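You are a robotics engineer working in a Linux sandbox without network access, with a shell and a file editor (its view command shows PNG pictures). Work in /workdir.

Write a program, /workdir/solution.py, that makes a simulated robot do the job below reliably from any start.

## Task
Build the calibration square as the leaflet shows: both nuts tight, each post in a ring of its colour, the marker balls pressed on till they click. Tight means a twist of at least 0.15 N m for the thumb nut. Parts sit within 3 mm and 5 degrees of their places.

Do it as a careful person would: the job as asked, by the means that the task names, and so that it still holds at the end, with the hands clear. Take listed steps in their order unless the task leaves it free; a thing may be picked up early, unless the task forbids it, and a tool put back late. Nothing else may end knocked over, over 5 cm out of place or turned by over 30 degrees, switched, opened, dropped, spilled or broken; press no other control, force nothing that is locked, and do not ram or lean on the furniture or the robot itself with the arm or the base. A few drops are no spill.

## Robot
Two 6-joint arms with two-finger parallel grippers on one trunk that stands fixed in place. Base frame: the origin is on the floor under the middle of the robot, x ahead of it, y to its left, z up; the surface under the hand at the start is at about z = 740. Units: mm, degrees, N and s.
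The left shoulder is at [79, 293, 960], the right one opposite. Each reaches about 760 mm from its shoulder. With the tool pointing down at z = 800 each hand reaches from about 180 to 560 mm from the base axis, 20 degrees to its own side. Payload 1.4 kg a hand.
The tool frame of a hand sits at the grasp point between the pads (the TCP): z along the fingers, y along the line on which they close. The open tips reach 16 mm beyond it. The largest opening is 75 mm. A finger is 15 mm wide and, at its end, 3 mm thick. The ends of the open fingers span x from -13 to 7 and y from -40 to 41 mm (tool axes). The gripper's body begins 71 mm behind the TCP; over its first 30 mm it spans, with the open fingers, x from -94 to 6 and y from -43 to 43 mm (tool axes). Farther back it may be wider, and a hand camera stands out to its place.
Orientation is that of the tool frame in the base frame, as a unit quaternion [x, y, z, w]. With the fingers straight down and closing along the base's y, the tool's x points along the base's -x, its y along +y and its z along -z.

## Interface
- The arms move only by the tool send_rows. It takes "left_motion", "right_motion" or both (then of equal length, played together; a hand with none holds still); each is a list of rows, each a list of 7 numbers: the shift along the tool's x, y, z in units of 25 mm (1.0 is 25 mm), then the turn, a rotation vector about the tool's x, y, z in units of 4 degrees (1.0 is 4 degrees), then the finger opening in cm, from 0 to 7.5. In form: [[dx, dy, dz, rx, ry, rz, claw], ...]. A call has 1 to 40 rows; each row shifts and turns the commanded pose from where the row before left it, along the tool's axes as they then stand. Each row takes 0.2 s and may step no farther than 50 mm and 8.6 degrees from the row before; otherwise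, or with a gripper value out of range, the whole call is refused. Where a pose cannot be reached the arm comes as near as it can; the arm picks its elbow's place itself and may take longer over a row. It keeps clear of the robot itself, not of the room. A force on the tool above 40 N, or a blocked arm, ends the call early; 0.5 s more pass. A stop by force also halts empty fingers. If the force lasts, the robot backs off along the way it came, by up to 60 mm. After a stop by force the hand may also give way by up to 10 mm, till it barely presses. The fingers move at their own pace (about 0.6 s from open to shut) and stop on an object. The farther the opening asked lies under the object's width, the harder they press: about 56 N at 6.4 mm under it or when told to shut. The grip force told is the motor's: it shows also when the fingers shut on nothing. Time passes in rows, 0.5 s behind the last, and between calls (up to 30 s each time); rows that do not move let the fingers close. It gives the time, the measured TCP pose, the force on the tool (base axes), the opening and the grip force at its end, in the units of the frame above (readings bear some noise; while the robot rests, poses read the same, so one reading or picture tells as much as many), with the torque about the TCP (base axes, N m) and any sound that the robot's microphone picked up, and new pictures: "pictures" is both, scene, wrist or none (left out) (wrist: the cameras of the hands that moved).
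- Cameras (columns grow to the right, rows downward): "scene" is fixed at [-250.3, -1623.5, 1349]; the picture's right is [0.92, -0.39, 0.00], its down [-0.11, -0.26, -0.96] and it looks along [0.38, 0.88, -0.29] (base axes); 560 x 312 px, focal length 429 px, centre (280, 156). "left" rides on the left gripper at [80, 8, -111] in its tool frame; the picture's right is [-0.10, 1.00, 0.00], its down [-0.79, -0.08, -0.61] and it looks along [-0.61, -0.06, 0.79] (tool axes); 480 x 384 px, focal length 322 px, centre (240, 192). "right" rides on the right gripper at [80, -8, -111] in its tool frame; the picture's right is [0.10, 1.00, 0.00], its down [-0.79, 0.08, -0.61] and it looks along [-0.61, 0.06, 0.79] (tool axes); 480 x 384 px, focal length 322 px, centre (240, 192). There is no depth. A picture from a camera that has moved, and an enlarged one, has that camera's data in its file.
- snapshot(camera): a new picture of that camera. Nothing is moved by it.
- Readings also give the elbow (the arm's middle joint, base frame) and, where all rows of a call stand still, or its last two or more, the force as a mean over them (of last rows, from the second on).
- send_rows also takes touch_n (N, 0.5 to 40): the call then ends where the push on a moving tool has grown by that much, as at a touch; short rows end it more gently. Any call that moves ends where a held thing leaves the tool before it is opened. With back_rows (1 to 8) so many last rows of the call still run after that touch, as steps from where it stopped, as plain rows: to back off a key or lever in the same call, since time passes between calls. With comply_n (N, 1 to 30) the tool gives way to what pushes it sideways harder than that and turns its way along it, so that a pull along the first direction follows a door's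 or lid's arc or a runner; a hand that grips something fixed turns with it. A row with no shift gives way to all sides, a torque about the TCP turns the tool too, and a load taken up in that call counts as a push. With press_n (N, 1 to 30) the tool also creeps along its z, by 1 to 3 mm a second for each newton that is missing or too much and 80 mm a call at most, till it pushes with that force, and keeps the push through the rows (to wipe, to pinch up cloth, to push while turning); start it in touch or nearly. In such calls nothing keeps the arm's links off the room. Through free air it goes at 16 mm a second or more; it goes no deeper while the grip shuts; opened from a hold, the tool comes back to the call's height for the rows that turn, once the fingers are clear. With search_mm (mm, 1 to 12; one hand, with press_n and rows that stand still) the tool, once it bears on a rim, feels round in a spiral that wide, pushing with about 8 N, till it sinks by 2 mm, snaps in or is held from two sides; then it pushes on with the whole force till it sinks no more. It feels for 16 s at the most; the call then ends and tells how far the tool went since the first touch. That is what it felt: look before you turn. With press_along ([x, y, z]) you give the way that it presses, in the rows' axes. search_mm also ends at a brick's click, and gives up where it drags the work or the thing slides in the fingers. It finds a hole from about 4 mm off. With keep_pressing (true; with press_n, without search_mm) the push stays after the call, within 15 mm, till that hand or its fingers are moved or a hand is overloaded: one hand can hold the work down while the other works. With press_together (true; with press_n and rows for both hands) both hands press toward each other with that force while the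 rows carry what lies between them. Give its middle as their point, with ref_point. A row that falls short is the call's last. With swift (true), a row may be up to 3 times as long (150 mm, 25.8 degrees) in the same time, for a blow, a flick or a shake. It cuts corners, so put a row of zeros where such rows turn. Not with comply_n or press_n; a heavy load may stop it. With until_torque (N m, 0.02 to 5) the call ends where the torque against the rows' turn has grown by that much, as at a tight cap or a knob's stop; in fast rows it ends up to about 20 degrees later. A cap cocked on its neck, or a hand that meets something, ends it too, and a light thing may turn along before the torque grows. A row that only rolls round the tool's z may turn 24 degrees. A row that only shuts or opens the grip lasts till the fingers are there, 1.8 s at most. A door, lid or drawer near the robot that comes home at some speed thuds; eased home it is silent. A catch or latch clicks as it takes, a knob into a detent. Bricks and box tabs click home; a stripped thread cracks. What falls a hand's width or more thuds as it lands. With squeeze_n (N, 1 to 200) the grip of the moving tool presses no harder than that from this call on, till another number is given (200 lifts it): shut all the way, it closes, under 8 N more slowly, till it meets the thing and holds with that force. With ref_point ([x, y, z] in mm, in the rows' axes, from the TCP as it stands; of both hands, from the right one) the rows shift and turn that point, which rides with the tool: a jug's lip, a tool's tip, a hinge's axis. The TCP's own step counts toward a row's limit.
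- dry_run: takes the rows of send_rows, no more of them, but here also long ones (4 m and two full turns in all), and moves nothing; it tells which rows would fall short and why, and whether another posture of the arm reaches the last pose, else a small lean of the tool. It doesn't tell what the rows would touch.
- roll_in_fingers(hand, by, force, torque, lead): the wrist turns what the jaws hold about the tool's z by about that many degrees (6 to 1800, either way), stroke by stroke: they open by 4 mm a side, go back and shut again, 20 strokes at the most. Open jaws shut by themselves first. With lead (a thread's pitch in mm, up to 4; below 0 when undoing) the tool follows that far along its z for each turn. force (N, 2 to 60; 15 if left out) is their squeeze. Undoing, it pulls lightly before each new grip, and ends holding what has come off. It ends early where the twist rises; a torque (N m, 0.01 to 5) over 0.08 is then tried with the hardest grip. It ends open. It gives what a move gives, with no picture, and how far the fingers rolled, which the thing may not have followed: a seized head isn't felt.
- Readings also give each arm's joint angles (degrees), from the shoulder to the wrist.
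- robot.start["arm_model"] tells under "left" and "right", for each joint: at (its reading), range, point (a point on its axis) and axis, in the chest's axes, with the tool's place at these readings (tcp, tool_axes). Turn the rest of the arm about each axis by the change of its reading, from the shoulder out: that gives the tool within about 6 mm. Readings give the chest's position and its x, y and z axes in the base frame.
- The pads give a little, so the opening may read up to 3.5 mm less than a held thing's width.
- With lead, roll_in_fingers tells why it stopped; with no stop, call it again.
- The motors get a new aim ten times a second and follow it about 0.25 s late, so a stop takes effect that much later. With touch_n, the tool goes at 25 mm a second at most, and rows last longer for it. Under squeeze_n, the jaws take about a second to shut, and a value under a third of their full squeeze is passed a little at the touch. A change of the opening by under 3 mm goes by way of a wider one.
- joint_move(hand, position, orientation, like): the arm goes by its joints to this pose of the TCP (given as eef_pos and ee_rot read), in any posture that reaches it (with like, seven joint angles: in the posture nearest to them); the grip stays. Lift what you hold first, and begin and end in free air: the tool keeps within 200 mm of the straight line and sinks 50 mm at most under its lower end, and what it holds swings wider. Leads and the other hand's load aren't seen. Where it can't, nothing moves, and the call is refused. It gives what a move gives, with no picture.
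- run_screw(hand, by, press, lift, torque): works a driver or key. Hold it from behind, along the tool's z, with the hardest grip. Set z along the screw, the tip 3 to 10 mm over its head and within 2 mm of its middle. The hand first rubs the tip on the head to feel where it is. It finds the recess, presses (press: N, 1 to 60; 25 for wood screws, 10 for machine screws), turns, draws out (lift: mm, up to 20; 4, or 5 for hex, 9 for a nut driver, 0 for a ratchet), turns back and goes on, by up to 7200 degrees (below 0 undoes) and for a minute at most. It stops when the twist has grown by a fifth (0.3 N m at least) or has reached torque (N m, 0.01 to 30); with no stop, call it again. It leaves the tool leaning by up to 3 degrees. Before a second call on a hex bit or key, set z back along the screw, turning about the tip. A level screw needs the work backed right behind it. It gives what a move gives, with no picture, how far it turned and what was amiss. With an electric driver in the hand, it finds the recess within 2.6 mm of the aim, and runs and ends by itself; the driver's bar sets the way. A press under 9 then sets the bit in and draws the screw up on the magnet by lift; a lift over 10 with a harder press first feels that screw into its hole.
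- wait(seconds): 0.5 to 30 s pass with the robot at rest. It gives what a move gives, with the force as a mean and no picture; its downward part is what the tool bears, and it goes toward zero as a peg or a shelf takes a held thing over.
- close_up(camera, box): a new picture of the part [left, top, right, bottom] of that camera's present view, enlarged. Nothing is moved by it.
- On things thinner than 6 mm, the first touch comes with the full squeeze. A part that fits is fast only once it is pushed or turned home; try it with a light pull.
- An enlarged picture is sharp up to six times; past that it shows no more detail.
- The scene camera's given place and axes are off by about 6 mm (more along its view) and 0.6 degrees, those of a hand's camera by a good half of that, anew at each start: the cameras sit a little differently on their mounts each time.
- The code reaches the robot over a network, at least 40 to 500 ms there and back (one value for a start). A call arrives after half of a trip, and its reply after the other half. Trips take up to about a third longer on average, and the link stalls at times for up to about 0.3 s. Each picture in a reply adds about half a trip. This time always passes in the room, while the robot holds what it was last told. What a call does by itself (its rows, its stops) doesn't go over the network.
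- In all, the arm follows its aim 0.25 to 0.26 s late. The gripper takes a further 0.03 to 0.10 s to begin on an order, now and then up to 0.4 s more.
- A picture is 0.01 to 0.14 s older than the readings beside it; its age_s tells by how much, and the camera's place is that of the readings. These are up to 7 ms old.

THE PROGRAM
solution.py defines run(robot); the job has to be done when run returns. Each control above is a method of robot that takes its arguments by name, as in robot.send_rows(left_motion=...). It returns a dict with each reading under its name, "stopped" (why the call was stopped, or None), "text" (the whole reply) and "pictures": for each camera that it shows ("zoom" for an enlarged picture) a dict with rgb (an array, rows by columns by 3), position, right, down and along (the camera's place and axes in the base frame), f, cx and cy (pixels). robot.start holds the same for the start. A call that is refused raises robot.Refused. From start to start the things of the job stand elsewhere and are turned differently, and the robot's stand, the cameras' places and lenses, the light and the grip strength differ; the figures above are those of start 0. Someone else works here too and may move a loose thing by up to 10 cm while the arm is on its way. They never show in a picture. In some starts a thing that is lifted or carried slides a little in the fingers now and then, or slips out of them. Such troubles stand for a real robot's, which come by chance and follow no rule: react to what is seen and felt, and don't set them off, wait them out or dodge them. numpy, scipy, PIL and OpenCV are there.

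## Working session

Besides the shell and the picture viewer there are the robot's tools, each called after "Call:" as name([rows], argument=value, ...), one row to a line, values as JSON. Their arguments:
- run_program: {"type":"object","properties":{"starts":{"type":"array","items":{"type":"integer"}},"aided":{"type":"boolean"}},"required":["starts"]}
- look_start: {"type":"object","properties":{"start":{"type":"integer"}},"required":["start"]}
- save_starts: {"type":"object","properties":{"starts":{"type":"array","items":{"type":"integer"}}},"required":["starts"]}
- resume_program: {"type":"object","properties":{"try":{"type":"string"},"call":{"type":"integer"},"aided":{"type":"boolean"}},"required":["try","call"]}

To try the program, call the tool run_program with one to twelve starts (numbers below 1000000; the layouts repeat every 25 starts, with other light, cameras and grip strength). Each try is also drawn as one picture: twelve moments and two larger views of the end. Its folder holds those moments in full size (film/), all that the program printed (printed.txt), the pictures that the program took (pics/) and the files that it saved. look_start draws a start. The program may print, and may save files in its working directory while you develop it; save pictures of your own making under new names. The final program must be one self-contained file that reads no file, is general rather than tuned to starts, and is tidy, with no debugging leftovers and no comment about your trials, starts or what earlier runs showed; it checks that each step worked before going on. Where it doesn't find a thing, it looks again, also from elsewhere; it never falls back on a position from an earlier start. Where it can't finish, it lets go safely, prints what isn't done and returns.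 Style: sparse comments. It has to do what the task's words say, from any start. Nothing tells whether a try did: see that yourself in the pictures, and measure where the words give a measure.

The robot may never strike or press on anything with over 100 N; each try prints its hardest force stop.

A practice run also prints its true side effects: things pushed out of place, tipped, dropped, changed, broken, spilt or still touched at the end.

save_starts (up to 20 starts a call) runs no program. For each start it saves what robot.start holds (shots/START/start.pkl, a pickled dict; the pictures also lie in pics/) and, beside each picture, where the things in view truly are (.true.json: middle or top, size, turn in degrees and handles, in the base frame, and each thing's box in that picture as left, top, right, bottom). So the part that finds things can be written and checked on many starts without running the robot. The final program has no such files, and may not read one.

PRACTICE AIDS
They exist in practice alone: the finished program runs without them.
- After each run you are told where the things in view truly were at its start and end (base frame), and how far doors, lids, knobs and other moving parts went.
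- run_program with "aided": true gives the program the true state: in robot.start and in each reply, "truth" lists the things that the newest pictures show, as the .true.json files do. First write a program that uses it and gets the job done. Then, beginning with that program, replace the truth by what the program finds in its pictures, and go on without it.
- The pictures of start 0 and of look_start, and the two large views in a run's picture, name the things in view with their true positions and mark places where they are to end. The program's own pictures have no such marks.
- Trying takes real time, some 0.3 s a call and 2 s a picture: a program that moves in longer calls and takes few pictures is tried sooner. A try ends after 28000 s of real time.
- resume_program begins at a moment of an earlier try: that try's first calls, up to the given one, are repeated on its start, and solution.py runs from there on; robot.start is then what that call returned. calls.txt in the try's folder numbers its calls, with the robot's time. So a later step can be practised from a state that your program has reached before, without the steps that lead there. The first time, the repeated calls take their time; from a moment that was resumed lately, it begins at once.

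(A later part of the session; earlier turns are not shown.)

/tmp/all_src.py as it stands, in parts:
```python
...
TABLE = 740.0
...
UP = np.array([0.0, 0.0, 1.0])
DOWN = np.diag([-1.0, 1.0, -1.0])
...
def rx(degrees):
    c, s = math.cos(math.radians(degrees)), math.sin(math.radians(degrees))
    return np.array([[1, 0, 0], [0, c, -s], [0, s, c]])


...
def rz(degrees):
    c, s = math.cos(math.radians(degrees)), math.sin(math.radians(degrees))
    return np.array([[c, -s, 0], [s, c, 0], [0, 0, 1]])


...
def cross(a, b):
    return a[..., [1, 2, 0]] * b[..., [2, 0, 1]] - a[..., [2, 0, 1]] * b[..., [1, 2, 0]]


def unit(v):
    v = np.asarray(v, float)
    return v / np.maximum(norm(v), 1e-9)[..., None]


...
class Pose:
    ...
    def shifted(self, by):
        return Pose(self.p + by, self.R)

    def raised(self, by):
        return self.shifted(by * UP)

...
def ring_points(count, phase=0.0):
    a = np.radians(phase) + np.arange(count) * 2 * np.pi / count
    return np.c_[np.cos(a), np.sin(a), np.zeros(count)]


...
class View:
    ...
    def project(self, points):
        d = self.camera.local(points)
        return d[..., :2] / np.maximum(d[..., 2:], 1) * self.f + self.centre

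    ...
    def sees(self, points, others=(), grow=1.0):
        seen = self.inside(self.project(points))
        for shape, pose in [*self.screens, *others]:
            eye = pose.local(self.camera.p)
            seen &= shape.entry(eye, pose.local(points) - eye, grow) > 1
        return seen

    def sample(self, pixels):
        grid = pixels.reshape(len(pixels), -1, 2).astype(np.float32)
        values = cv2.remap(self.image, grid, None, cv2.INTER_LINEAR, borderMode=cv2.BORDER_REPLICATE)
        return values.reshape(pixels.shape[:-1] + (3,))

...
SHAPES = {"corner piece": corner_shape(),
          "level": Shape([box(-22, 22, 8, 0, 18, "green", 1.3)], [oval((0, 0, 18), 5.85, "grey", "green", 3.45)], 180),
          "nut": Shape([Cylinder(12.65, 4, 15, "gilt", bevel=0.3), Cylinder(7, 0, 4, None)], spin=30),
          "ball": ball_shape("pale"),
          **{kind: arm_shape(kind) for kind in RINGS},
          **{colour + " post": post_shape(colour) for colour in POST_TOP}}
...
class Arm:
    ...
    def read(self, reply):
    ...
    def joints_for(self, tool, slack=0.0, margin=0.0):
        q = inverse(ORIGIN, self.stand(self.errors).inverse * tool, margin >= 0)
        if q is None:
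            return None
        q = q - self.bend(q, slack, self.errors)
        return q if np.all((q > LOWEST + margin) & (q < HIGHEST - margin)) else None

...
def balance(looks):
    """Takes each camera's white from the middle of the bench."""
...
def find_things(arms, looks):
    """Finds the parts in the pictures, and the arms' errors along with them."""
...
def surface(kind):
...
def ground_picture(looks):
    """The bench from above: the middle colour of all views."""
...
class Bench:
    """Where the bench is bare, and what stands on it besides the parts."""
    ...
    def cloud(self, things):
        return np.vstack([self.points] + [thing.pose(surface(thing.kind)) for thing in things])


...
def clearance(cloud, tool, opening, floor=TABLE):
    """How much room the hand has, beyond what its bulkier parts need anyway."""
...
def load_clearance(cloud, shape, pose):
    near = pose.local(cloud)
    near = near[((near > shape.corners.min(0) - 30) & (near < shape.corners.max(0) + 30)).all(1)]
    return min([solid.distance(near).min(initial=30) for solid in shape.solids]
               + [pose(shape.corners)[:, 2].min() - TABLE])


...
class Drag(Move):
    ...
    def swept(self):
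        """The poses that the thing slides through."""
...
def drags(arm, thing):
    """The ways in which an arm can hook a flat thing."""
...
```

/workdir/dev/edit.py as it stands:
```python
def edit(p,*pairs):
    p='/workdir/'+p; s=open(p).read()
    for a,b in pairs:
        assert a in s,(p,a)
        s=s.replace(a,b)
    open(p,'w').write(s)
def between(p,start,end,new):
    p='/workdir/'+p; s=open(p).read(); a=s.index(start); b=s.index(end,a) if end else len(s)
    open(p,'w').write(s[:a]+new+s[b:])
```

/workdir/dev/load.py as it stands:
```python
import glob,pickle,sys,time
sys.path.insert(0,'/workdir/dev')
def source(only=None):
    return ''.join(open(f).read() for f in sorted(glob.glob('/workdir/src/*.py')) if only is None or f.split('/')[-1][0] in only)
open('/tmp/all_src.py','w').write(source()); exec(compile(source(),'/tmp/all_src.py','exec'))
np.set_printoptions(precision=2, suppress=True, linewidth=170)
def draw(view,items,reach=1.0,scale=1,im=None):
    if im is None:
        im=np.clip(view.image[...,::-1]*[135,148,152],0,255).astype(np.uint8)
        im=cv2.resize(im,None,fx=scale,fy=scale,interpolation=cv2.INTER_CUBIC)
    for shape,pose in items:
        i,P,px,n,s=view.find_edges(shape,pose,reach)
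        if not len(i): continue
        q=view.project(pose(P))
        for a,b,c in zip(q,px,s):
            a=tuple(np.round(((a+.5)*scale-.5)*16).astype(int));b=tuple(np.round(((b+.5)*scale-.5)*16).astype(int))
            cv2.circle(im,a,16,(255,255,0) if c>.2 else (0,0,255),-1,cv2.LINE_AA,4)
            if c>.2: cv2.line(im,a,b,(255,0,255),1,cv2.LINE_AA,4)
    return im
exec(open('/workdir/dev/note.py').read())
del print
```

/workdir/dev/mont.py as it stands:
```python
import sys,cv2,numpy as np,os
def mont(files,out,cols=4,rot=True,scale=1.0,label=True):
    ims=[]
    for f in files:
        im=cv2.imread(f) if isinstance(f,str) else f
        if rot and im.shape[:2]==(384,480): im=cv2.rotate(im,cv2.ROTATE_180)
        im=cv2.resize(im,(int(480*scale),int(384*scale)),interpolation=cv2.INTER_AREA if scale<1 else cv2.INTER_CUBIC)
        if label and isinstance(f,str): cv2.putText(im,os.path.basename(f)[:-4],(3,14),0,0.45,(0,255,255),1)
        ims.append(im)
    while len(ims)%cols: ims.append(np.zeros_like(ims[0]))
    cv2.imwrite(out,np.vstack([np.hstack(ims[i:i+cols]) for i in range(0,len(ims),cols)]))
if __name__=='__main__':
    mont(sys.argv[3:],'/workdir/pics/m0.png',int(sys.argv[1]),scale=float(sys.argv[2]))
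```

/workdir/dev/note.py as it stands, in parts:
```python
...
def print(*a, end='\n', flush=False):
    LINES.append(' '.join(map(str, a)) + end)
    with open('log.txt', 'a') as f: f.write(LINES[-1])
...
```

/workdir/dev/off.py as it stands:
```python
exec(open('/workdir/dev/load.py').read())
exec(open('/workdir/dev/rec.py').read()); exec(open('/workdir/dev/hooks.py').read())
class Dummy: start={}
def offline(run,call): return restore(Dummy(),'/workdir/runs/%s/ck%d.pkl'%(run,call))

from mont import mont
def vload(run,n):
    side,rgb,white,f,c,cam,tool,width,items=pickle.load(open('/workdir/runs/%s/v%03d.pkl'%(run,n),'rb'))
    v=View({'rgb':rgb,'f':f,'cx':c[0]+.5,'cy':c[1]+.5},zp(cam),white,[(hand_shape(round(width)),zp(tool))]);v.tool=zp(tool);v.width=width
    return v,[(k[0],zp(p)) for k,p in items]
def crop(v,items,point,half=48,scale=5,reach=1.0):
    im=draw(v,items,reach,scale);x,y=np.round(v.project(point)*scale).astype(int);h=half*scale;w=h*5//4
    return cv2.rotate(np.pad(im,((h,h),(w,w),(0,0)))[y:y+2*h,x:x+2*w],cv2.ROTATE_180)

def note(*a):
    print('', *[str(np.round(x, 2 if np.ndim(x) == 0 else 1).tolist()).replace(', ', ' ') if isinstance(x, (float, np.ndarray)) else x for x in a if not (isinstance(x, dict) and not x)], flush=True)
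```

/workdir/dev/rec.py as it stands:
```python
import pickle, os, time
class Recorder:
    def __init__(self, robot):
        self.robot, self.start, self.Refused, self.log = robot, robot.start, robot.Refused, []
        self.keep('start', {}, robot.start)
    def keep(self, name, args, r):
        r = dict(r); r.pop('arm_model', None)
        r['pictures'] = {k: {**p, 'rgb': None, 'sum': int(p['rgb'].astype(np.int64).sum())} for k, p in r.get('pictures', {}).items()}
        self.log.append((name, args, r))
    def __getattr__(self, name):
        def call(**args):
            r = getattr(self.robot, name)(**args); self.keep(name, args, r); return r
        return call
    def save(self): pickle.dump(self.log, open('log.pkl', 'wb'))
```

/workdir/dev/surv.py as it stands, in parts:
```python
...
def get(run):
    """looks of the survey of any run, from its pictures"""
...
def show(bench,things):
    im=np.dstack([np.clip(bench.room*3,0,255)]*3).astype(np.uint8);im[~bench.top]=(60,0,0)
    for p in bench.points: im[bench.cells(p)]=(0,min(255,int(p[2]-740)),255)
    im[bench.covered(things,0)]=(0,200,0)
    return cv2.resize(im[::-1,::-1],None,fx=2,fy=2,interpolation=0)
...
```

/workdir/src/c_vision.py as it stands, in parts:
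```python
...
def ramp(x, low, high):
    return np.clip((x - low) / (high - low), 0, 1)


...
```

```bash
cd /workdir; python dev/mont.py 3 0.5 runs/043_start25/v0{29,31,41,42,43,44}.jpg; sed -n 1,128p src/c_vision.py; grep -n "^class Cylinder" -B2 -A75 src/b_shapes.py
```

```text
# ---------------------------------------------------------------- pictures

COLOURS = ["any", "red", "blue", "gold", "gilt", "green", "pale", "grey", "dark", "steel", "hole",
           "shaded red", "shaded blue", "shaded gold"]


def ramp(x, low, high):
    return np.clip((x - low) / (high - low), 0, 1)


def tint(rgb):
    return np.log((rgb[..., 2] + 0.03) / (rgb[..., 0] + 0.03))


def likeness(rgb, colour):
    """How well colours, given relative to the table's, match a class (0 to 1)."""
    r, g, b = (rgb[..., i] + 0.03 for i in range(3))
    warm, cool = np.log(r / g), np.log(b / g)
    if colour == "red":
        return ramp(warm + 0.8 * np.clip(cool, 0, 0.2), 0.35, 0.65) * ramp(cool, -0.55, -0.35)
    if colour == "blue":
        return ramp(cool, 0.3, 0.55) * ramp(cool - warm, 0.36, 0.6)
    if colour in ("gold", "gilt"):
        yellow = ramp(-cool, 0.42, 0.62) if colour == "gold" else ramp(warm - cool, 0.1, 0.24) * ramp(-cool, 0.03, 0.1)
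        return yellow * ramp(warm, -0.02, 0.05) * ramp(-warm, -0.7, -0.55)
    if colour == "green":
        return ramp(-cool, 0.25, 0.5) * ramp(-warm, 0.05, 0.18)
    grey = ramp(-np.abs(warm), -0.3, -0.18) * ramp(-np.abs(cool - 0.08), -0.4, -0.25)
    if colour == "pale":
        return grey * ramp(g, 0.45, 0.62)
    if colour == "grey":
        return grey * ramp(g, 0.16, 0.24)
    if colour == "dark":
        return ramp(-rgb.max(-1), -0.62, -0.48) * ramp(-np.abs(warm), -0.55, -0.35) * ramp(-cool, -0.55, -0.4)
    if colour == "hole":
        return ramp(-rgb.max(-1), -0.5, -0.3)
    if colour == "steel":
        return grey * ramp(cool - warm, 0.05, 0.14) * ramp(g, 0.15, 0.25)
    return np.ones_like(g)


def table_colour(rgb):
    pixels = rgb.reshape(-1, 3)[::7].astype(float) + 1
    warm, cool = np.log(pixels[:, 0] / pixels[:, 1]), np.log(pixels[:, 2] / pixels[:, 1])
    pixels = pixels[(np.abs(warm) < 0.25) & (cool < 0.05) & (cool > -0.35) & (pixels[:, 1] > 70)]
    return np.median(pixels, 0)


class View:
    """A picture, its camera's pose, and the bodies (shape, pose) that may hide things in it."""

    def __init__(self, picture, camera, white, screens=()):
        self.image = picture["rgb"].astype(np.float32) / np.float32(white)
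        self.f, self.centre = picture["f"], np.array([picture["cx"], picture["cy"]]) - 0.5
        self.size = np.array(self.image.shape[1::-1])
        self.camera, self.screens = camera, list(screens)

    def project(self, points):
        d = self.camera.local(points)
        return d[..., :2] / np.maximum(d[..., 2:], 1) * self.f + self.centre

    def rays(self, pixels):
        d = (np.asarray(pixels, float) - self.centre) / self.f
        return np.concatenate([d, np.ones(d.shape[:-1] + (1,))], -1) @ self.camera.R.T

    def on_plane(self, pixels, z):
        rays = self.rays(pixels)
        return self.camera.p + rays * ((z - self.camera.p[2]) / np.minimum(rays[..., 2], -1e-3))[..., None]

    def inside(self, pixels, margin=2):
        return ((pixels > margin) & (pixels < self.size - 1 - margin)).all(-1)

    def sees(self, points, others=(), grow=1.0):
        seen = self.inside(self.project(points))
        for shape, pose in [*self.screens, *others]:
            eye = pose.local(self.camera.p)
            seen &= shape.entry(eye, pose.local(points) - eye, grow) > 1
        return seen

    def sample(self, pixels):
        grid = pixels.reshape(len(pixels), -1, 2).astype(np.float32)
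        values = cv2.remap(self.image, grid, None, cv2.INTER_LINEAR, borderMode=cv2.BORDER_REPLICATE)
        return values.reshape(pixels.shape[:-1] + (3,))

    def find_edges(self, shape, pose, reach, others=()):
        """Seeks the shape's edges within reach (mm). Gives their points, pixels, normals and strengths."""
        points, tangents, out, inner, outer, keep = shape.edges(pose.local(self.camera.p))
        index = np.flatnonzero(keep)
        index = index[self.sees(pose(points[index]), others)]
        world = pose(points[index])
        pixels = self.project(world)
        if not len(index):
            return index, points[index], pixels, pixels, np.zeros(0)
        along = unit(self.project(world + 0.1 * tangents[index] @ pose.R.T) - pixels)
        normal = along @ [[0, 1], [-1, 0]]
        outward = self.project(world + 0.1 * out[index] @ pose.R.T) - pixels
        normal *= np.sign((normal * outward).sum(1))[:, None]
        span = max(reach * self.f / np.median(self.camera.local(world)[:, 2]), 2.5)
        step = max(0.75, span / 30)
        half = int(span / step) + 4
        offsets = np.arange(-half, half + 1) * step
        line = pixels[:, None] + offsets[:, None] * normal[:, None]
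        profile = np.mean([self.sample(line + k * along[:, None]) for k in (-1, 0, 1)], 0)
        slope = norm(profile[:, 4:-2] - profile[:, 2:-4])
        before, after = profile[:, :-6], profile[:, 6:]
        score = slope / (slope + 0.12) * self.inside(line[:, 3:-3], 1)
        for a, b in set(zip(inner[index], outer[index])):
            rows = (inner[index] == a) & (outer[index] == b)
            colour = COLOURS[a].split()[-1]
            match = np.maximum(likeness(before[rows], colour), likeness(profile[rows, 1:-5], colour))
            if b:
                match *= np.maximum(likeness(after[rows], COLOURS[b]), likeness(profile[rows, 5:-1], COLOURS[b]))
            if colour in ("dark", "hole"):
                match *= after[rows].max(-1) > before[rows].max(-1)
            elif colour not in ("pale", "grey", "steel"):
                match *= 1 - 0.9 * likeness(after[rows], colour.replace("gilt", "gold"))
            if colour != COLOURS[a]:
                match = np.maximum(match, likeness(before[rows], "hole") * likeness(after[rows], "pale"))
            score[rows] *= match
        score[:, 1:-1] *= (slope[:, 1:-1] >= slope[:, :-2]) & (slope[:, 1:-1] > slope[:, 2:])
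        best = 1 + np.argmax((score / (1 + (offsets[3:-3] / span) ** 2))[:, 1:-1], 1)
        rows = np.arange(len(best))
        a, b, c = slope[rows, best - 1], slope[rows, best], slope[rows, best + 1]
        shift = offsets[best + 3] + step * np.clip((a - c) / np.minimum(2 * (a - 2 * b + c), -1e-6), -1, 1)
        return index, points[index], pixels + shift[:, None] * normal, normal, ramp(score[rows, best], 0.1, 0.55)

66-
67-
68:class Cylinder(Solid):
69-    def __init__(self, radius, z0, z1, colour, at=(0, 0), bevel=0.0):
70-        self.at, self.radius, self.span, self.bevel = np.array([*at, 0.0]), radius, (z0, z1), bevel
71-        super().__init__([self.at + p * radius + z * UP for p in ring_points(16) for z in (z0, z1)], colour)
72-
73-    def outline(self, eye):
74-        radial = ring_points(40)
75-        parts = []
76-        for z, face in ((self.span[0] + self.bevel, -UP), (self.span[1] - self.bevel, UP)):
77-            rim = self.at + radial * (self.radius - self.bevel) + z * UP
78-            parts.append(contour(eye, rim, cross(UP, radial), radial, np.tile(face, (40, 1)), self.bevel))
79-        flat = (eye - self.at) * [1, 1, 0]
80-        spread = np.degrees(np.arccos(min(self.radius / norm(flat), 1)))
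81-        for sign in (-1, 1):
82-            out = rz(sign * spread) @ unit(flat)
83-            foot = self.at + out * self.radius
84-            points = line_points(foot + self.span[0] * UP, foot + self.span[1] * UP, 1.2)
85-            count = len(points)
86-            parts.append((points, np.tile(UP, (count, 1)), np.tile(out, (count, 1)), np.ones(count, bool)))
87-        return [np.concatenate(column) for column in zip(*parts)]
88-
89-
90-class Backdrop(Cylinder):
91-    """Has no edges of its own, and drowns those of its colour."""
92-
93-    def outline(self, eye):
94-        return [column[:0] for column in super().outline(eye)]
95-
96-
97-class Rims(Cylinder):
98-    """Shows only its ends, as between two fingers."""
99-
100-    def outline(self, eye):
101-        return [column[:80] for column in super().outline(eye)]
102-
103-
104-class Sphere(Solid):
105-    def __init__(self, radius, z, colour):
106-        self.centre, self.radius = z * UP, radius
107-        shell = [p * np.cos(a) + np.sin(a) * UP for a in np.radians(range(-75, 76, 30)) for p in ring_points(12)]
108-        super().__init__(self.centre + radius * np.array(shell + [UP, -UP]), colour)
109-
110-    def outline(self, eye):
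111-        ray = eye - self.centre
112-        radial = ring_points(64) @ swing(UP, ray).T
113-        k = self.radius / norm(ray)
114-        out = radial * np.sqrt(1 - k * k) + k * unit(ray)
115-        return self.centre + self.radius * out, cross(unit(ray), radial), out, np.ones(64, bool)
116-
117-
118-class Mark:
119-    """A painted or drilled figure on an upward face."""
120-
121-    def __init__(self, points, tangents, colour, around):
122-        self.points, self.tangents, self.colour, self.around = points, tangents, colour, around
123-
124-    def outline(self, eye):
125-        return self.points, self.tangents, cross(self.tangents, UP), eye[2] > self.points[:, 2] + 10
126-
127-
128-def oval(centre, radius, colour, around, minor=None):
129-    radial, size = ring_points(36 if radius > 5 else 20), np.array([radius, minor or radius, 0])
130-    return Mark(centre + radial * size, unit(cross(UP, radial) * size), colour, around)
131-
132-
133-def strip(x0, x1, y0, y1, z, colour, around):
134-    corners = np.array([(x0, y0, z), (x1, y0, z), (x1, y1, z), (x0, y1, z)], float)
135-    sides = [(line_points(a, b, 1.5), unit(b - a)) for a, b in zip(corners, np.roll(corners, -1, 0))]
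136-    return Mark(np.vstack([p for p, _ in sides]), np.vstack([np.tile(t, (len(p), 1)) for p, t in sides]),
137-                colour, around)
138-
139-
140-class Shape:
141-    def __init__(self, solids, marks=(), spin=360):
142-        self.solids, self.marks, self.spin = solids, list(marks), spin
143-        self.corners = np.vstack([s.corners for s in solids])
```

View /workdir/pics/m0.png

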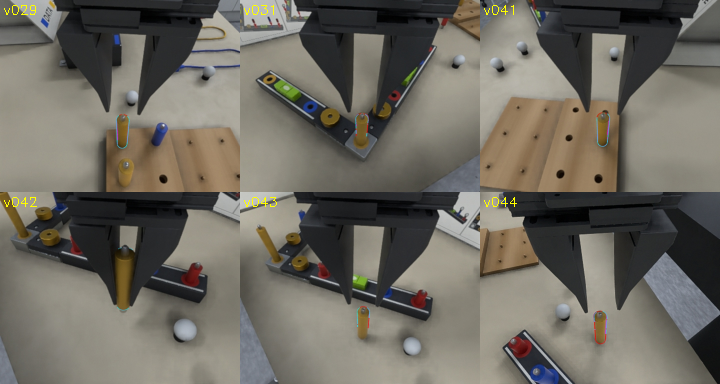

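```bash
cd /workdir/dev; cat > t2.py <<'E'
exec(open('off.py').read())
ims=[]
for n in (29,31,43,44):
    v,items=vload('043_start25',n)
    k,pose=items[0]
    c=pose(SHAPES[k].middle)
    ims.append(crop(v,[],c,42,4))
    px=v.project(c)
    row=v.sample(np.array([[px+[d,0] for d in range(-16,17,2)]]))[0]
    r,g,b=(row+0.03).T
    print(n,'g',g.round(2),'\n warm',np.log(r/g).round(2),'\n cool',np.log(b/g).round(2))
cv2.imwrite('/workdir/pics/m0.png',np.hstack(ims))
E
python t2.py 2>&1 | sed 's/  */ /g'
```

```text
29 g [0.84 0.83 0.82 0.79 0.74 0.7 0.68 0.67 0.65 0.63 0.63 0.61 0.62 0.69 0.58 0.55 0.54] 
 warm [0.14 0.15 0.17 0.22 0.24 0.25 0.26 0.25 0.26 0.25 0.23 0.23 0.22 0.17 0.18 0.19 0.2 ] 
 cool [-0.17 -0.17 -0.25 -0.54 -0.78 -0.85 -0.89 -0.88 -0.88 -0.88 -0.82 -0.71 -0.54 -0.35 -0.28 -0.23 -0.22]
31 g [0.24 0.26 0.48 0.68 0.67 0.65 0.65 0.64 0.63 0.64 0.64 0.65 0.65 0.67 0.66 0.64 0.43] 
 warm [-0.08 -0.07 0.03 0.13 0.18 0.21 0.2 0.19 0.2 0.19 0.19 0.19 0.17 0.1 -0.03 -0.08 -0.07] 
 cool [ 0.2 0.16 -0.03 -0.3 -0.57 -0.66 -0.7 -0.73 -0.72 -0.71 -0.71 -0.65 -0.52 -0.21 0.08 0.15 0.16]
43 g [1. 1. 0.98 0.88 0.77 0.76 0.75 0.74 0.73 0.73 0.75 0.78 0.82 0.89 0.96 0.98 1. ] 
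 warm [-0. 0. 0.02 0.09 0.16 0.19 0.19 0.2 0.2 0.2 0.19 0.19 0.18 0.13 0.05 -0. -0. ] 
 cool [ 0. 0.01 -0.01 -0.15 -0.39 -0.51 -0.58 -0.6 -0.63 -0.62 -0.61 -0.58 -0.51 -0.32 -0.08 0. 0.01]
44 g [1.02 1.02 1.01 0.99 0.86 0.81 0.77 0.75 0.72 0.72 0.71 0.72 0.72 0.77 0.91 0.97 0.94] 
 warm [-0. -0. 0.01 0.07 0.16 0.18 0.19 0.19 0.2 0.19 0.19 0.19 0.19 0.16 0.08 0.01 0.01] 
 cool [ 0.01 0.01 0. -0.14 -0.43 -0.55 -0.6 -0.61 -0.62 -0.65 -0.61 -0.56 -0.51 -0.4 -0.17 -0.02 0.01]
```

View /workdir/pics/m0.png

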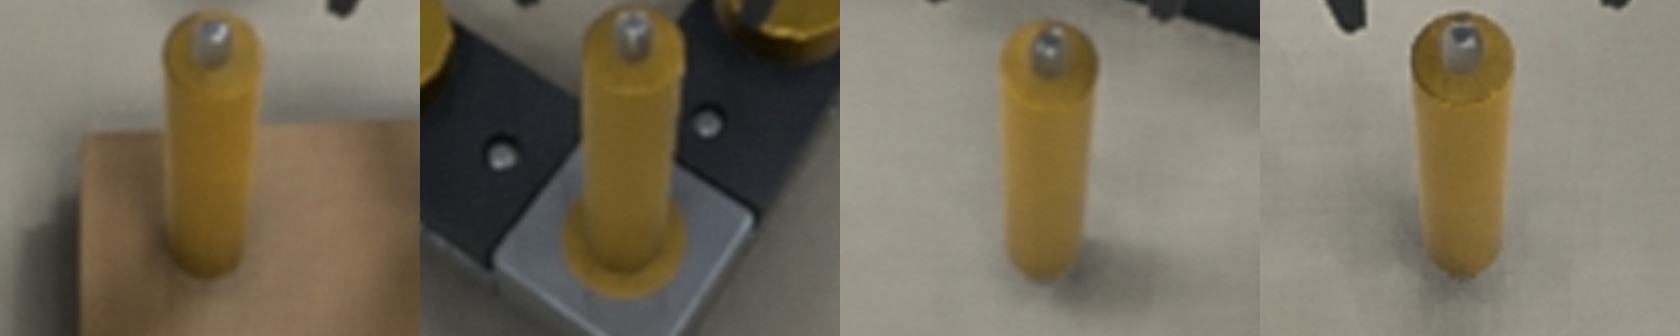

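```bash
cd /workdir/dev; cat > t3.py <<'E'
exec(open('off.py').read())
import glob,os,re
def wc(rgb): r,g,b=(rgb.reshape(-1,3)+0.03).T; return np.log(r/g),np.log(b/g)
for run in sorted(glob.glob('/workdir/runs/03[56]_*')+glob.glob('/workdir/runs/043_*')):
    run=os.path.basename(run);G=[];W=[];N=[]
    log=open('/workdir/runs/%s/log.txt'%run).read()
    for n in re.findall(r'MOVE (?:gold post|nut).*\n\[v(\d+)\] seen',log):
        v,items=vload(run,int(n));k,pose=items[0]
        if k=='nut':
            N.append(v.sample(v.project(pose(ring_points(12)*9+15*UP))));continue
        side=unit(cross(UP,v.camera.p-pose.p))
        P=np.array([pose.p+z*UP+s*side for z in range(22,68,5) for s in (-4.5,4.5)]);G.append(v.sample(v.project(P))[v.sees(P)])
        if pose.p[2]>744:
            P=pose.p+10*UP+np.vstack([ring_points(24)*r for r in (13,16)]);P=P[v.sees(P,[(SHAPES[k],pose)],3)];W.append(v.sample(v.project(P)))
    if G and W:
        gw,gc=wc(np.vstack(G));ww,wc_=wc(np.vstack(W));nw,nc=wc(np.vstack(N));pc=lambda x,p:np.percentile(x,p).round(2)
        print(run,'gold -cool',pc(-gc,[10,50]),'y',pc(-gc-gw,[10,50]),'| wood -cool',pc(-wc_,[50,90]),'y',pc(-wc_-ww,[50,90]),'| nut',pc(-nc,[10]),pc(-nc-nw,[10]))
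E
python t3.py 2>&1 | sed 's/  */ /g'; grep -n '"gold"\|gilt' ../src/*.py | cut -c1-140
```

```text
Traceback (most recent call last):
 File "/workdir/dev/t3.py", line 14, in <module>
 P=pose.p+10*UP+np.vstack([ring_points(24)*r for r in (13,16)]);P=P[v.sees(P,[(SHAPES[k],pose)],3)];W.append(v.sample(v.project(P)))
 ~~~~~~~~^^^^^^^^^^^^^^
 File "/tmp/all_src.py", line 385, in sample
 grid = pixels.reshape(len(pixels), -1, 2).astype(np.float32)
 ~~~~~~~~~~~~~~^^^^^^^^^^^^^^^^^^^^
ValueError: cannot reshape array of size 0 into shape (0,newaxis,2)
../src/c_vision.py:5:COLOURS = ["any", "red", "blue", "gold", "gilt", "green", "pale", "grey", "dark", "steel", "hole",
../src/c_vision.py:25:    if colour in ("gold", "gilt"):
../src/c_vision.py:26:        yellow = ramp(-cool, 0.42, 0.62) if colour == "gold" else ramp(warm - cool, 0.1, 0.24) * ramp(-cool, 0.03, 0.1
../src/c_vision.py:118:                match *= 1 - 0.9 * likeness(after[rows], colour.replace("gilt", "gold"))
../src/d_parts.py:8:RINGS = {"long arm": [(95, "red"), (200, "blue"), (250, "red")], "short arm": [(95, "blue"), (195, "gold")]}
../src/d_parts.py:11:POST_TOP = {"red": 32.0, "blue": 50.0, "gold": 72.0}
../src/d_parts.py:16:    colour = colour.replace("gold", "gilt")
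../src/d_parts.py:27:    return Shape(solids, tops + ring_marks(0, "gold", "steel"))
../src/d_parts.py:51:          "nut": Shape([Cylinder(12.65, 4, 15, "gilt", bevel=0.3), Cylinder(7, 0, 4, None)], spin=30),
../src/g_finding.py:11:    return [((x + 7.8 * c, 7.8 * s, DECK), colour.replace("gold", "gilt")) for c, s, _ in ring_points(4)]
../src/g_finding.py:16:    "corner piece": ("gilt", (0, 0, DECK), 270, ring_samples(0, "gold") + [
../src/g_finding.py:21:    "nut": ("gold", (0, 0, 9.5), 600, [(p * 9 + 12 * UP, "gold") for p in ring_points(8)]),
```

```bash
cd /workdir/dev; sed -i 's/;W.append(v.sample(v.project(P)))/;len(P) and W.append(v.sample(v.project(P)))/' t3.py; python t3.py 2>&1 | sed 's/  */ /g'
```

```text
035_start0 gold -cool [0.55 0.8 ] y [0.36 0.57] | wood -cool [0.2 0.26] y [0.03 0.08] | nut [1.05] [0.85]
035_start2 gold -cool [0.73 0.86] y [0.53 0.62] | wood -cool [0.21 0.29] y [0.04 0.09] | nut [0.79] [0.59]
035_start4 gold -cool [0.8 0.89] y [0.59 0.67] | wood -cool [0.21 0.29] y [0.05 0.09] | nut [0.89] [0.72]
036_start10 gold -cool [0.62 0.78] y [0.42 0.55] | wood -cool [0.2 0.28] y [0.05 0.09] | nut [1.16] [0.96]
036_start13 gold -cool [0.63 0.8 ] y [0.42 0.58] | wood -cool [0.21 0.28] y [0.04 0.09] | nut [1.18] [0.99]
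036_start5 gold -cool [0.61 0.76] y [0.4 0.53] | wood -cool [0.22 0.28] y [0.05 0.08] | nut [0.88] [0.69]
036_start6 gold -cool [0.74 0.85] y [0.53 0.62] | wood -cool [0.21 0.28] y [0.05 0.09] | nut [0.97] [0.77]
036_start7 gold -cool [0.56 0.76] y [0.37 0.54] | wood -cool [0.21 0.29] y [0.05 0.09] | nut [1.] [0.81]
036_start8 gold -cool [0.74 0.89] y [0.53 0.66] | wood -cool [0.21 0.29] y [0.05 0.09] | nut [1.14] [0.92]
036_start9 gold -cool [0.67 0.81] y [0.45 0.58] | wood -cool [0.21 0.29] y [0.05 0.09] | nut [1.03] [0.83]
043_start25 gold -cool [0.56 0.72] y [0.35 0.48] | wood -cool [0.18 0.27] y [0.03 0.08] | nut [1.03] [0.84]
043_start26 gold -cool [0.6 0.71] y [0.39 0.49] | wood -cool [0.22 0.28] y [0.05 0.08] | nut [0.9] [0.7]
043_start27 gold -cool [0.79 0.9 ] y [0.56 0.65] | wood -cool [0.21 0.28] y [0.05 0.09] | nut [0.87] [0.67]
043_start28 gold -cool [0.57 0.73] y [0.39 0.51] | wood -cool [0.2 0.28] y [0.04 0.08] | nut [1.] [0.8]
043_start29 gold -cool [0.58 0.8 ] y [0.38 0.59] | wood -cool [0.21 0.3 ] y [0.05 0.11] | nut [0.91] [0.73]
043_start30 gold -cool [0.65 0.78] y [0.44 0.56] | wood -cool [0.21 0.28] y [0.05 0.09] | nut [0.9] [0.7]
043_start31 gold -cool [0.8 0.87] y [0.58 0.64] | wood -cool [0.21 0.29] y [0.05 0.1 ] | nut [0.91] [0.75]
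043_start34 gold -cool [0.6 0.8] y [0.39 0.57] | wood -cool [0.21 0.29] y [0.04 0.09] | nut [1.09] [0.88]
043_start38 gold -cool [0.61 0.81] y [0.4 0.58] | wood -cool [0.2 0.26] y [0.04 0.07] | nut [1.08] [0.88]
```

```bash
cd /workdir/dev; python - <<'E'
from edit import *
edit('src/c_vision.py',('''        yellow = ramp(-cool, 0.42, 0.62) if colour == "gold" else ramp(warm - cool, 0.1, 0.24) * ramp(-cool, 0.03, 0.1)
''','''        yellow = (ramp(-cool - warm, 0.14, 0.28) if colour == "gold"
                  else ramp(warm - cool, 0.1, 0.24) * ramp(-cool, 0.03, 0.1))
'''))
E
cat surv.py; cat replay.py | head -40; cut -c1-160 ../runs/043_start42/log.txt | grep "MOVE\|TROUBLE\|found" | head -20
```

```text
from replay import *
from mont import mont
from det1 import report
def pic(f):
    p=json.load(open(f[:-3]+'json'));p['rgb']=cv2.imread(f)[...,::-1].copy();return p
def get(run):
    """looks of the survey of any run, from its pictures"""
    d=f'/workdir/runs/{run}/pics/';start=pickle.load(open('/workdir/shots/0/start.pkl','rb'))
    class R: pass
    R.start=start;arms={s:Arm(R,s) for s in('left','right')};looks=[]
    for s,a in arms.items(): a.white=table_colour(pic(d+f'000_{s}.png')['rgb']);a.width=0
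    for f in sorted(glob.glob(d+'*.png'),key=lambda f:int(os.path.basename(f).split('_')[0]))[3:27]:
        side=f.split('_')[-1][:-4];arm=arms[side];p=pic(f);q0=arm.q
        cam=Pose(p['position'],Rotation.from_matrix(np.array([p['right'],p['down'],p['along']]).T).as_matrix())
        arm.q=inverse(arm.base,cam*arm.mount.inverse);arm.slack=np.sign(arm.q[0]-q0[0]) if abs(arm.q[0]-q0[0])>.3 else arm.slack
        looks.append(Look(arm,{'pictures':{side:p}}))
    return list(arms.values()),looks
def show(bench,things):
    im=np.dstack([np.clip(bench.room*3,0,255)]*3).astype(np.uint8);im[~bench.top]=(60,0,0)
    for p in bench.points: im[bench.cells(p)]=(0,min(255,int(p[2]-740)),255)
    im[bench.covered(things,0)]=(0,200,0)
    return cv2.resize(im[::-1,::-1],None,fx=2,fy=2,interpolation=0)
if __name__=='__main__':
    for run in sys.argv[1:]:
        arms,looks=get(run);t0=time.time();balance(looks);things=find_things(arms,looks);t1=time.time();bench=Bench(looks,things)
        print(run,'%.0f %.1f'%(t1-t0,time.time()-t1),len(bench.points));report(int(run.split('start')[1]),things)
        cv2.imwrite(f'/tmp/b_{run}.png',show(bench,things))
        for t in things: t.sightings=[]
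        pickle.dump(([a.errors for a in arms],[(t.kind,t.pose.p,t.pose.R) for t in things],bench.__dict__),open(f'/workdir/dev/cache_{run.split("start")[1]}.pkl','wb'))
from load import *
import json,os
def load_log(run):
    d=f'/workdir/runs/{run}';log=pickle.load(open(d+'/log.pkl','rb'));files={}
    for f in sorted(glob.glob(d+'/pics/*.png'),key=lambda f:int(os.path.basename(f).split('_')[0])): files.setdefault(f.split('_')[-1][:-4],[]).append(f)
    for name,args,r in log:
        for k,p in r['pictures'].items(): p['file']=files[k].pop(0) if files.get(k) else None
    return log
def fill(r):
    r=dict(r);r['pictures']={k:{**p,'rgb':cv2.imread(p['file'])[...,::-1].copy()} for k,p in r['pictures'].items()}
    for p in r['pictures'].values():
        if int(p['rgb'].astype(np.int64).sum())!=p['sum']: print('picture differs',p['file'])
    return r
class Done(BaseException): pass
class Replay:
    class Refused(Exception): pass
    def __init__(s,run,stop=None): s.log=load_log(run);s.start=fill(s.log[0][2]);s.i=0;s.stop=stop or len(s.log)-1
    def __getattr__(s,name):
        def call(**args):
            if s.i>=s.stop: raise Done()
            s.i+=1;n,a,r=s.log[s.i]
            assert n==name,(s.i,n,name)
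            return fill(r)
        return call
NAMES={'spirit level':'level','thumb nut':'nut','marker ball':'ball','tall gold post':'gold post','medium blue post':'blue post','short red post':'red post'}
def truth(st):
    out=[]
    for k in('scene','left','right'):
        for t in json.load(open(f'/workdir/shots/{st%25}/pics/000_{k}.true.json'))['things']:
            k=NAMES.get(t['name'],t['name'])
            if k not in SHAPES: continue
            off={'corner piece':(28,28),'long arm':(143.5,0),'short arm':(116,0)}.get(k,(0,0))
            P=Pose.flat(*t['centre'][:2],t['yaw'],t['foot_top_z'][0])*Pose((-off[0],-off[1],0))
            if not any(a==k and norm(Q.p-P.p)<3 for a,Q in out): out.append((k,P))
    return out
 found 19
[ck28 86s] MOVE level left aside [422.8 206.2 740.0] [420.0 240.0 740.0] 0.05 0.0
[v3][ck41 145s] MOVE corner piece left place [571.6 196.1 740.0] [370.0 160.0 740.0] 0.15 0.0
[v6][ck54 177s] MOVE ball right aside [394.1 -56.3 740.0] [480.0 -360.0 740.0] 0.01 0.0
[v9][ck67 210s] MOVE short arm left aside [669.3 468.1 740.0] None 1.24 30.0
 found short arm [596.6 453.7 740.0] -64.13 0.0 3
[ck78 257s] MOVE short arm left aside [596.6 453.7 740.0] None 0.98 30.0
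 found short arm [536.7 410.8 740.0] -33.92 0.0 2
[ck85 291s] MOVE short arm left place [536.7 410.8 740.0] [371.0 159.0 740.0] 0.71 24.0
[v14][ck109 347s] TROUBLE: cannot get hold of the long arm 
[ck112 358s] TROUBLE: cannot get hold of the long arm 
[ck115 369s] TROUBLE: cannot get hold of the long arm 
[ck118 379s] TROUBLE: cannot get hold of the long arm 
[ck120 388s] TROUBLE: cannot get hold of the long arm 
[ck122 397s] TROUBLE: cannot get hold of the long arm 
[ck124 408s] TROUBLE: cannot get hold of the long arm 
[ck126 416s] TROUBLE: cannot get hold of the long arm 
[ck128 428s] TROUBLE: cannot get hold of the long arm 
```

```bash
cd /workdir/dev; cat > t4.py <<'E'
from surv import *
rows=[]
for run in sys.argv[1:]:
    arms,looks=get(run);balance(looks);things=find_things(arms,looks);bench=Bench(looks,things)
    shade,light=ground_picture(looks)
    f=lambda a:cv2.resize(np.clip(np.nan_to_num(a,posinf=0),0,255).astype(np.uint8)[::-1,::-1],None,fx=2,fy=2,interpolation=0)
    rows.append(np.hstack([f(np.dstack([128+shade*400,light*150,128-shade*400])),show(bench,things)]))
    pickle.dump((shade,light,[(t.kind,t.pose.p,t.pose.R) for t in things]),open('/tmp/g_%s.pkl'%run,'wb'))
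    print(run,len(things))
cv2.imwrite('/workdir/pics/m0.png',np.vstack(rows))
E
python t4.py 043_start30 043_start42 036_start17
```

```text
043_start30 19
043_start42 19
036_start17 19
```

View /workdir/pics/m0.png

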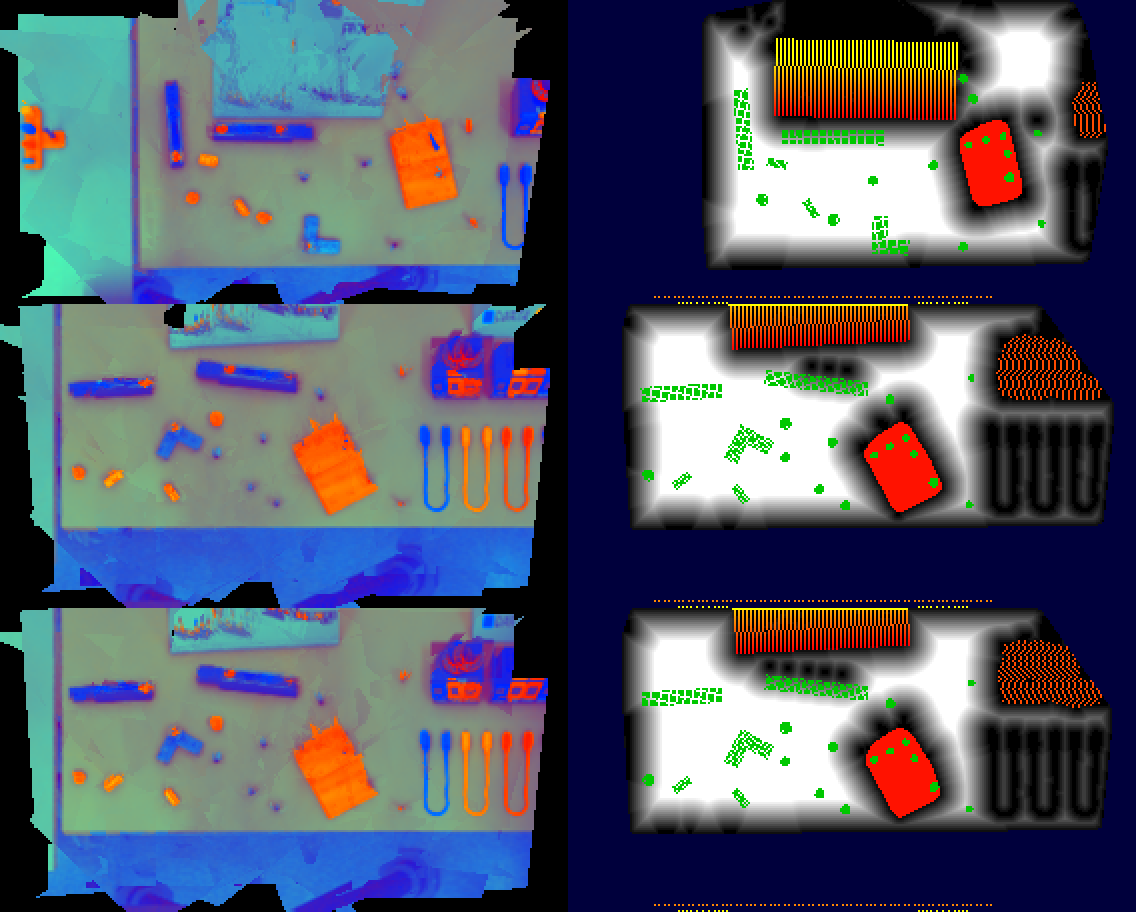

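```bash
cd /workdir/dev; cat > t5.py <<'E'
exec(open('off.py').read())
for run,c in (('043_start42',109),('041_start17',124)):
    job,_,_=offline(run,c)
    t=[t for t in job.things if t.kind=='long arm'][0];print(t.pose.p,t.pose.yaw)
    P=job.bench.points;f=P[(P[:,2]==TABLE)];print(f[[0,len(f)//2,-1]].round())
    fixed=job.bench.cloud([])
    for arm in job.arms:
        for d in drags(arm,t):
            tool=(d.start*d.hold).raised(5)
            print(arm.side,d.hold.p.round(),round(180-tool.lean),arm.joints_for(tool).round()[-1],'hand',[round(clearance(fixed,tool.shifted(p*d.shift),0)) for p in (0,.5,1)],'thing',round(min(load_clearance(fixed+30*UP,t.shape,p.raised(30)) for p in d.swept())),end=' | ')
E
python t5.py
```

```text
[715.11 157.88 740.  ] -96.52150677447538
[[ 807. -220.  740.]
 [ 797.    0.  740.]
 [ 787.  220.  740.]]
[714.85 157.87 740.  ] -96.48440470633294
[[ 806. -215.  740.]
 [ 796.    5.  740.]
 [ 785.  225.  740.]]
left [60. 25. 23.] 44 -84.0 hand [19, 19, 19] thing 30 | 
```

```bash
cd /workdir/dev; cat > t5.py <<'E'
exec(open('off.py').read())
job,_,_=offline('043_start42',109)
t=[t for t in job.things if t.kind=='long arm'][0];own=t.pose(surface(t.kind));fixed=job.bench.cloud([])
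for arm in job.arms:
  for x in (30,60,100,235,255):
   for z in (7,13):
    out=[]
    for lean,head,roll in itertools.product((38,44,50,56),(-20,0,20),(-110,-90,-70,70,90,110)):
        for beyond in range(6,45,3):
            hold=Pose((x,16+beyond,z),rz(head)@rx(lean)@DOWN@rz(roll+90))*Pose(-16*UP);tool=t.pose*hold
            if arm.joints_for(tool,margin=3) is None or arm.joints_for(tool.raised(42),margin=2) is None: break
            if clearance(own,tool,0)>1.5:
                if clearance(fixed,tool,0)>2: out.append((lean,head,roll,beyond))
                break
    print(arm.side,x,z,len(out),out[:7])
E
python t5.py
```

```text
left 30 7 2 [(50, -20, -90, 42), (50, 0, 90, 42)]
left 30 13 23 [(44, -20, -110, 18), (44, -20, -90, 21), (44, -20, 70, 18), (44, 0, 90, 18), (44, 20, 90, 21), (50, -20, -110, 27), (50, -20, -90, 24)]
left 60 7 1 [(50, 0, 90, 42)]
left 60 13 16 [(44, -20, -90, 21), (44, 0, 90, 18), (50, -20, -110, 27), (50, -20, -90, 24), (50, 0, -90, 21), (50, 0, 90, 21), (50, 0, 110, 24)]
left 100 7 0 []
left 100 13 7 [(50, -20, -90, 24), (50, 0, 90, 21), (50, 0, 110, 24), (56, -20, -110, 36), (56, -20, -90, 33), (56, 0, 90, 36), (56, 0, 110, 39)]
left 235 7 0 []
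left 235 13 0 []
left 255 7 0 []
left 255 13 0 []
right 30 7 0 []
right 30 13 0 []
right 60 7 0 []
right 60 13 0 []
right 100 7 0 []
right 100 13 0 []
right 235 7 4 [(44, 0, -90, 30), (44, 20, -90, 30), (50, 0, -90, 42), (50, 20, -90, 42)]
right 235 13 15 [(44, 0, -110, 18), (44, 0, -90, 18), (44, 20, -90, 18), (50, 0, -110, 21), (50, 0, -90, 21), (50, 20, -110, 21), (50, 20, -90, 24)]
right 255 7 9 [(38, 20, -70, 24), (44, 0, -110, 30), (44, 0, -90, 30), (44, 20, -90, 33), (44, 20, -70, 30), (50, 0, -90, 42), (50, 20, -110, 42)]
right 255 13 25 [(38, 0, -90, 15), (38, 20, -90, 15), (38, 20, -70, 15), (44, 0, -110, 21), (44, 0, -90, 18), (44, 20, -110, 21), (44, 20, -90, 18)]
```

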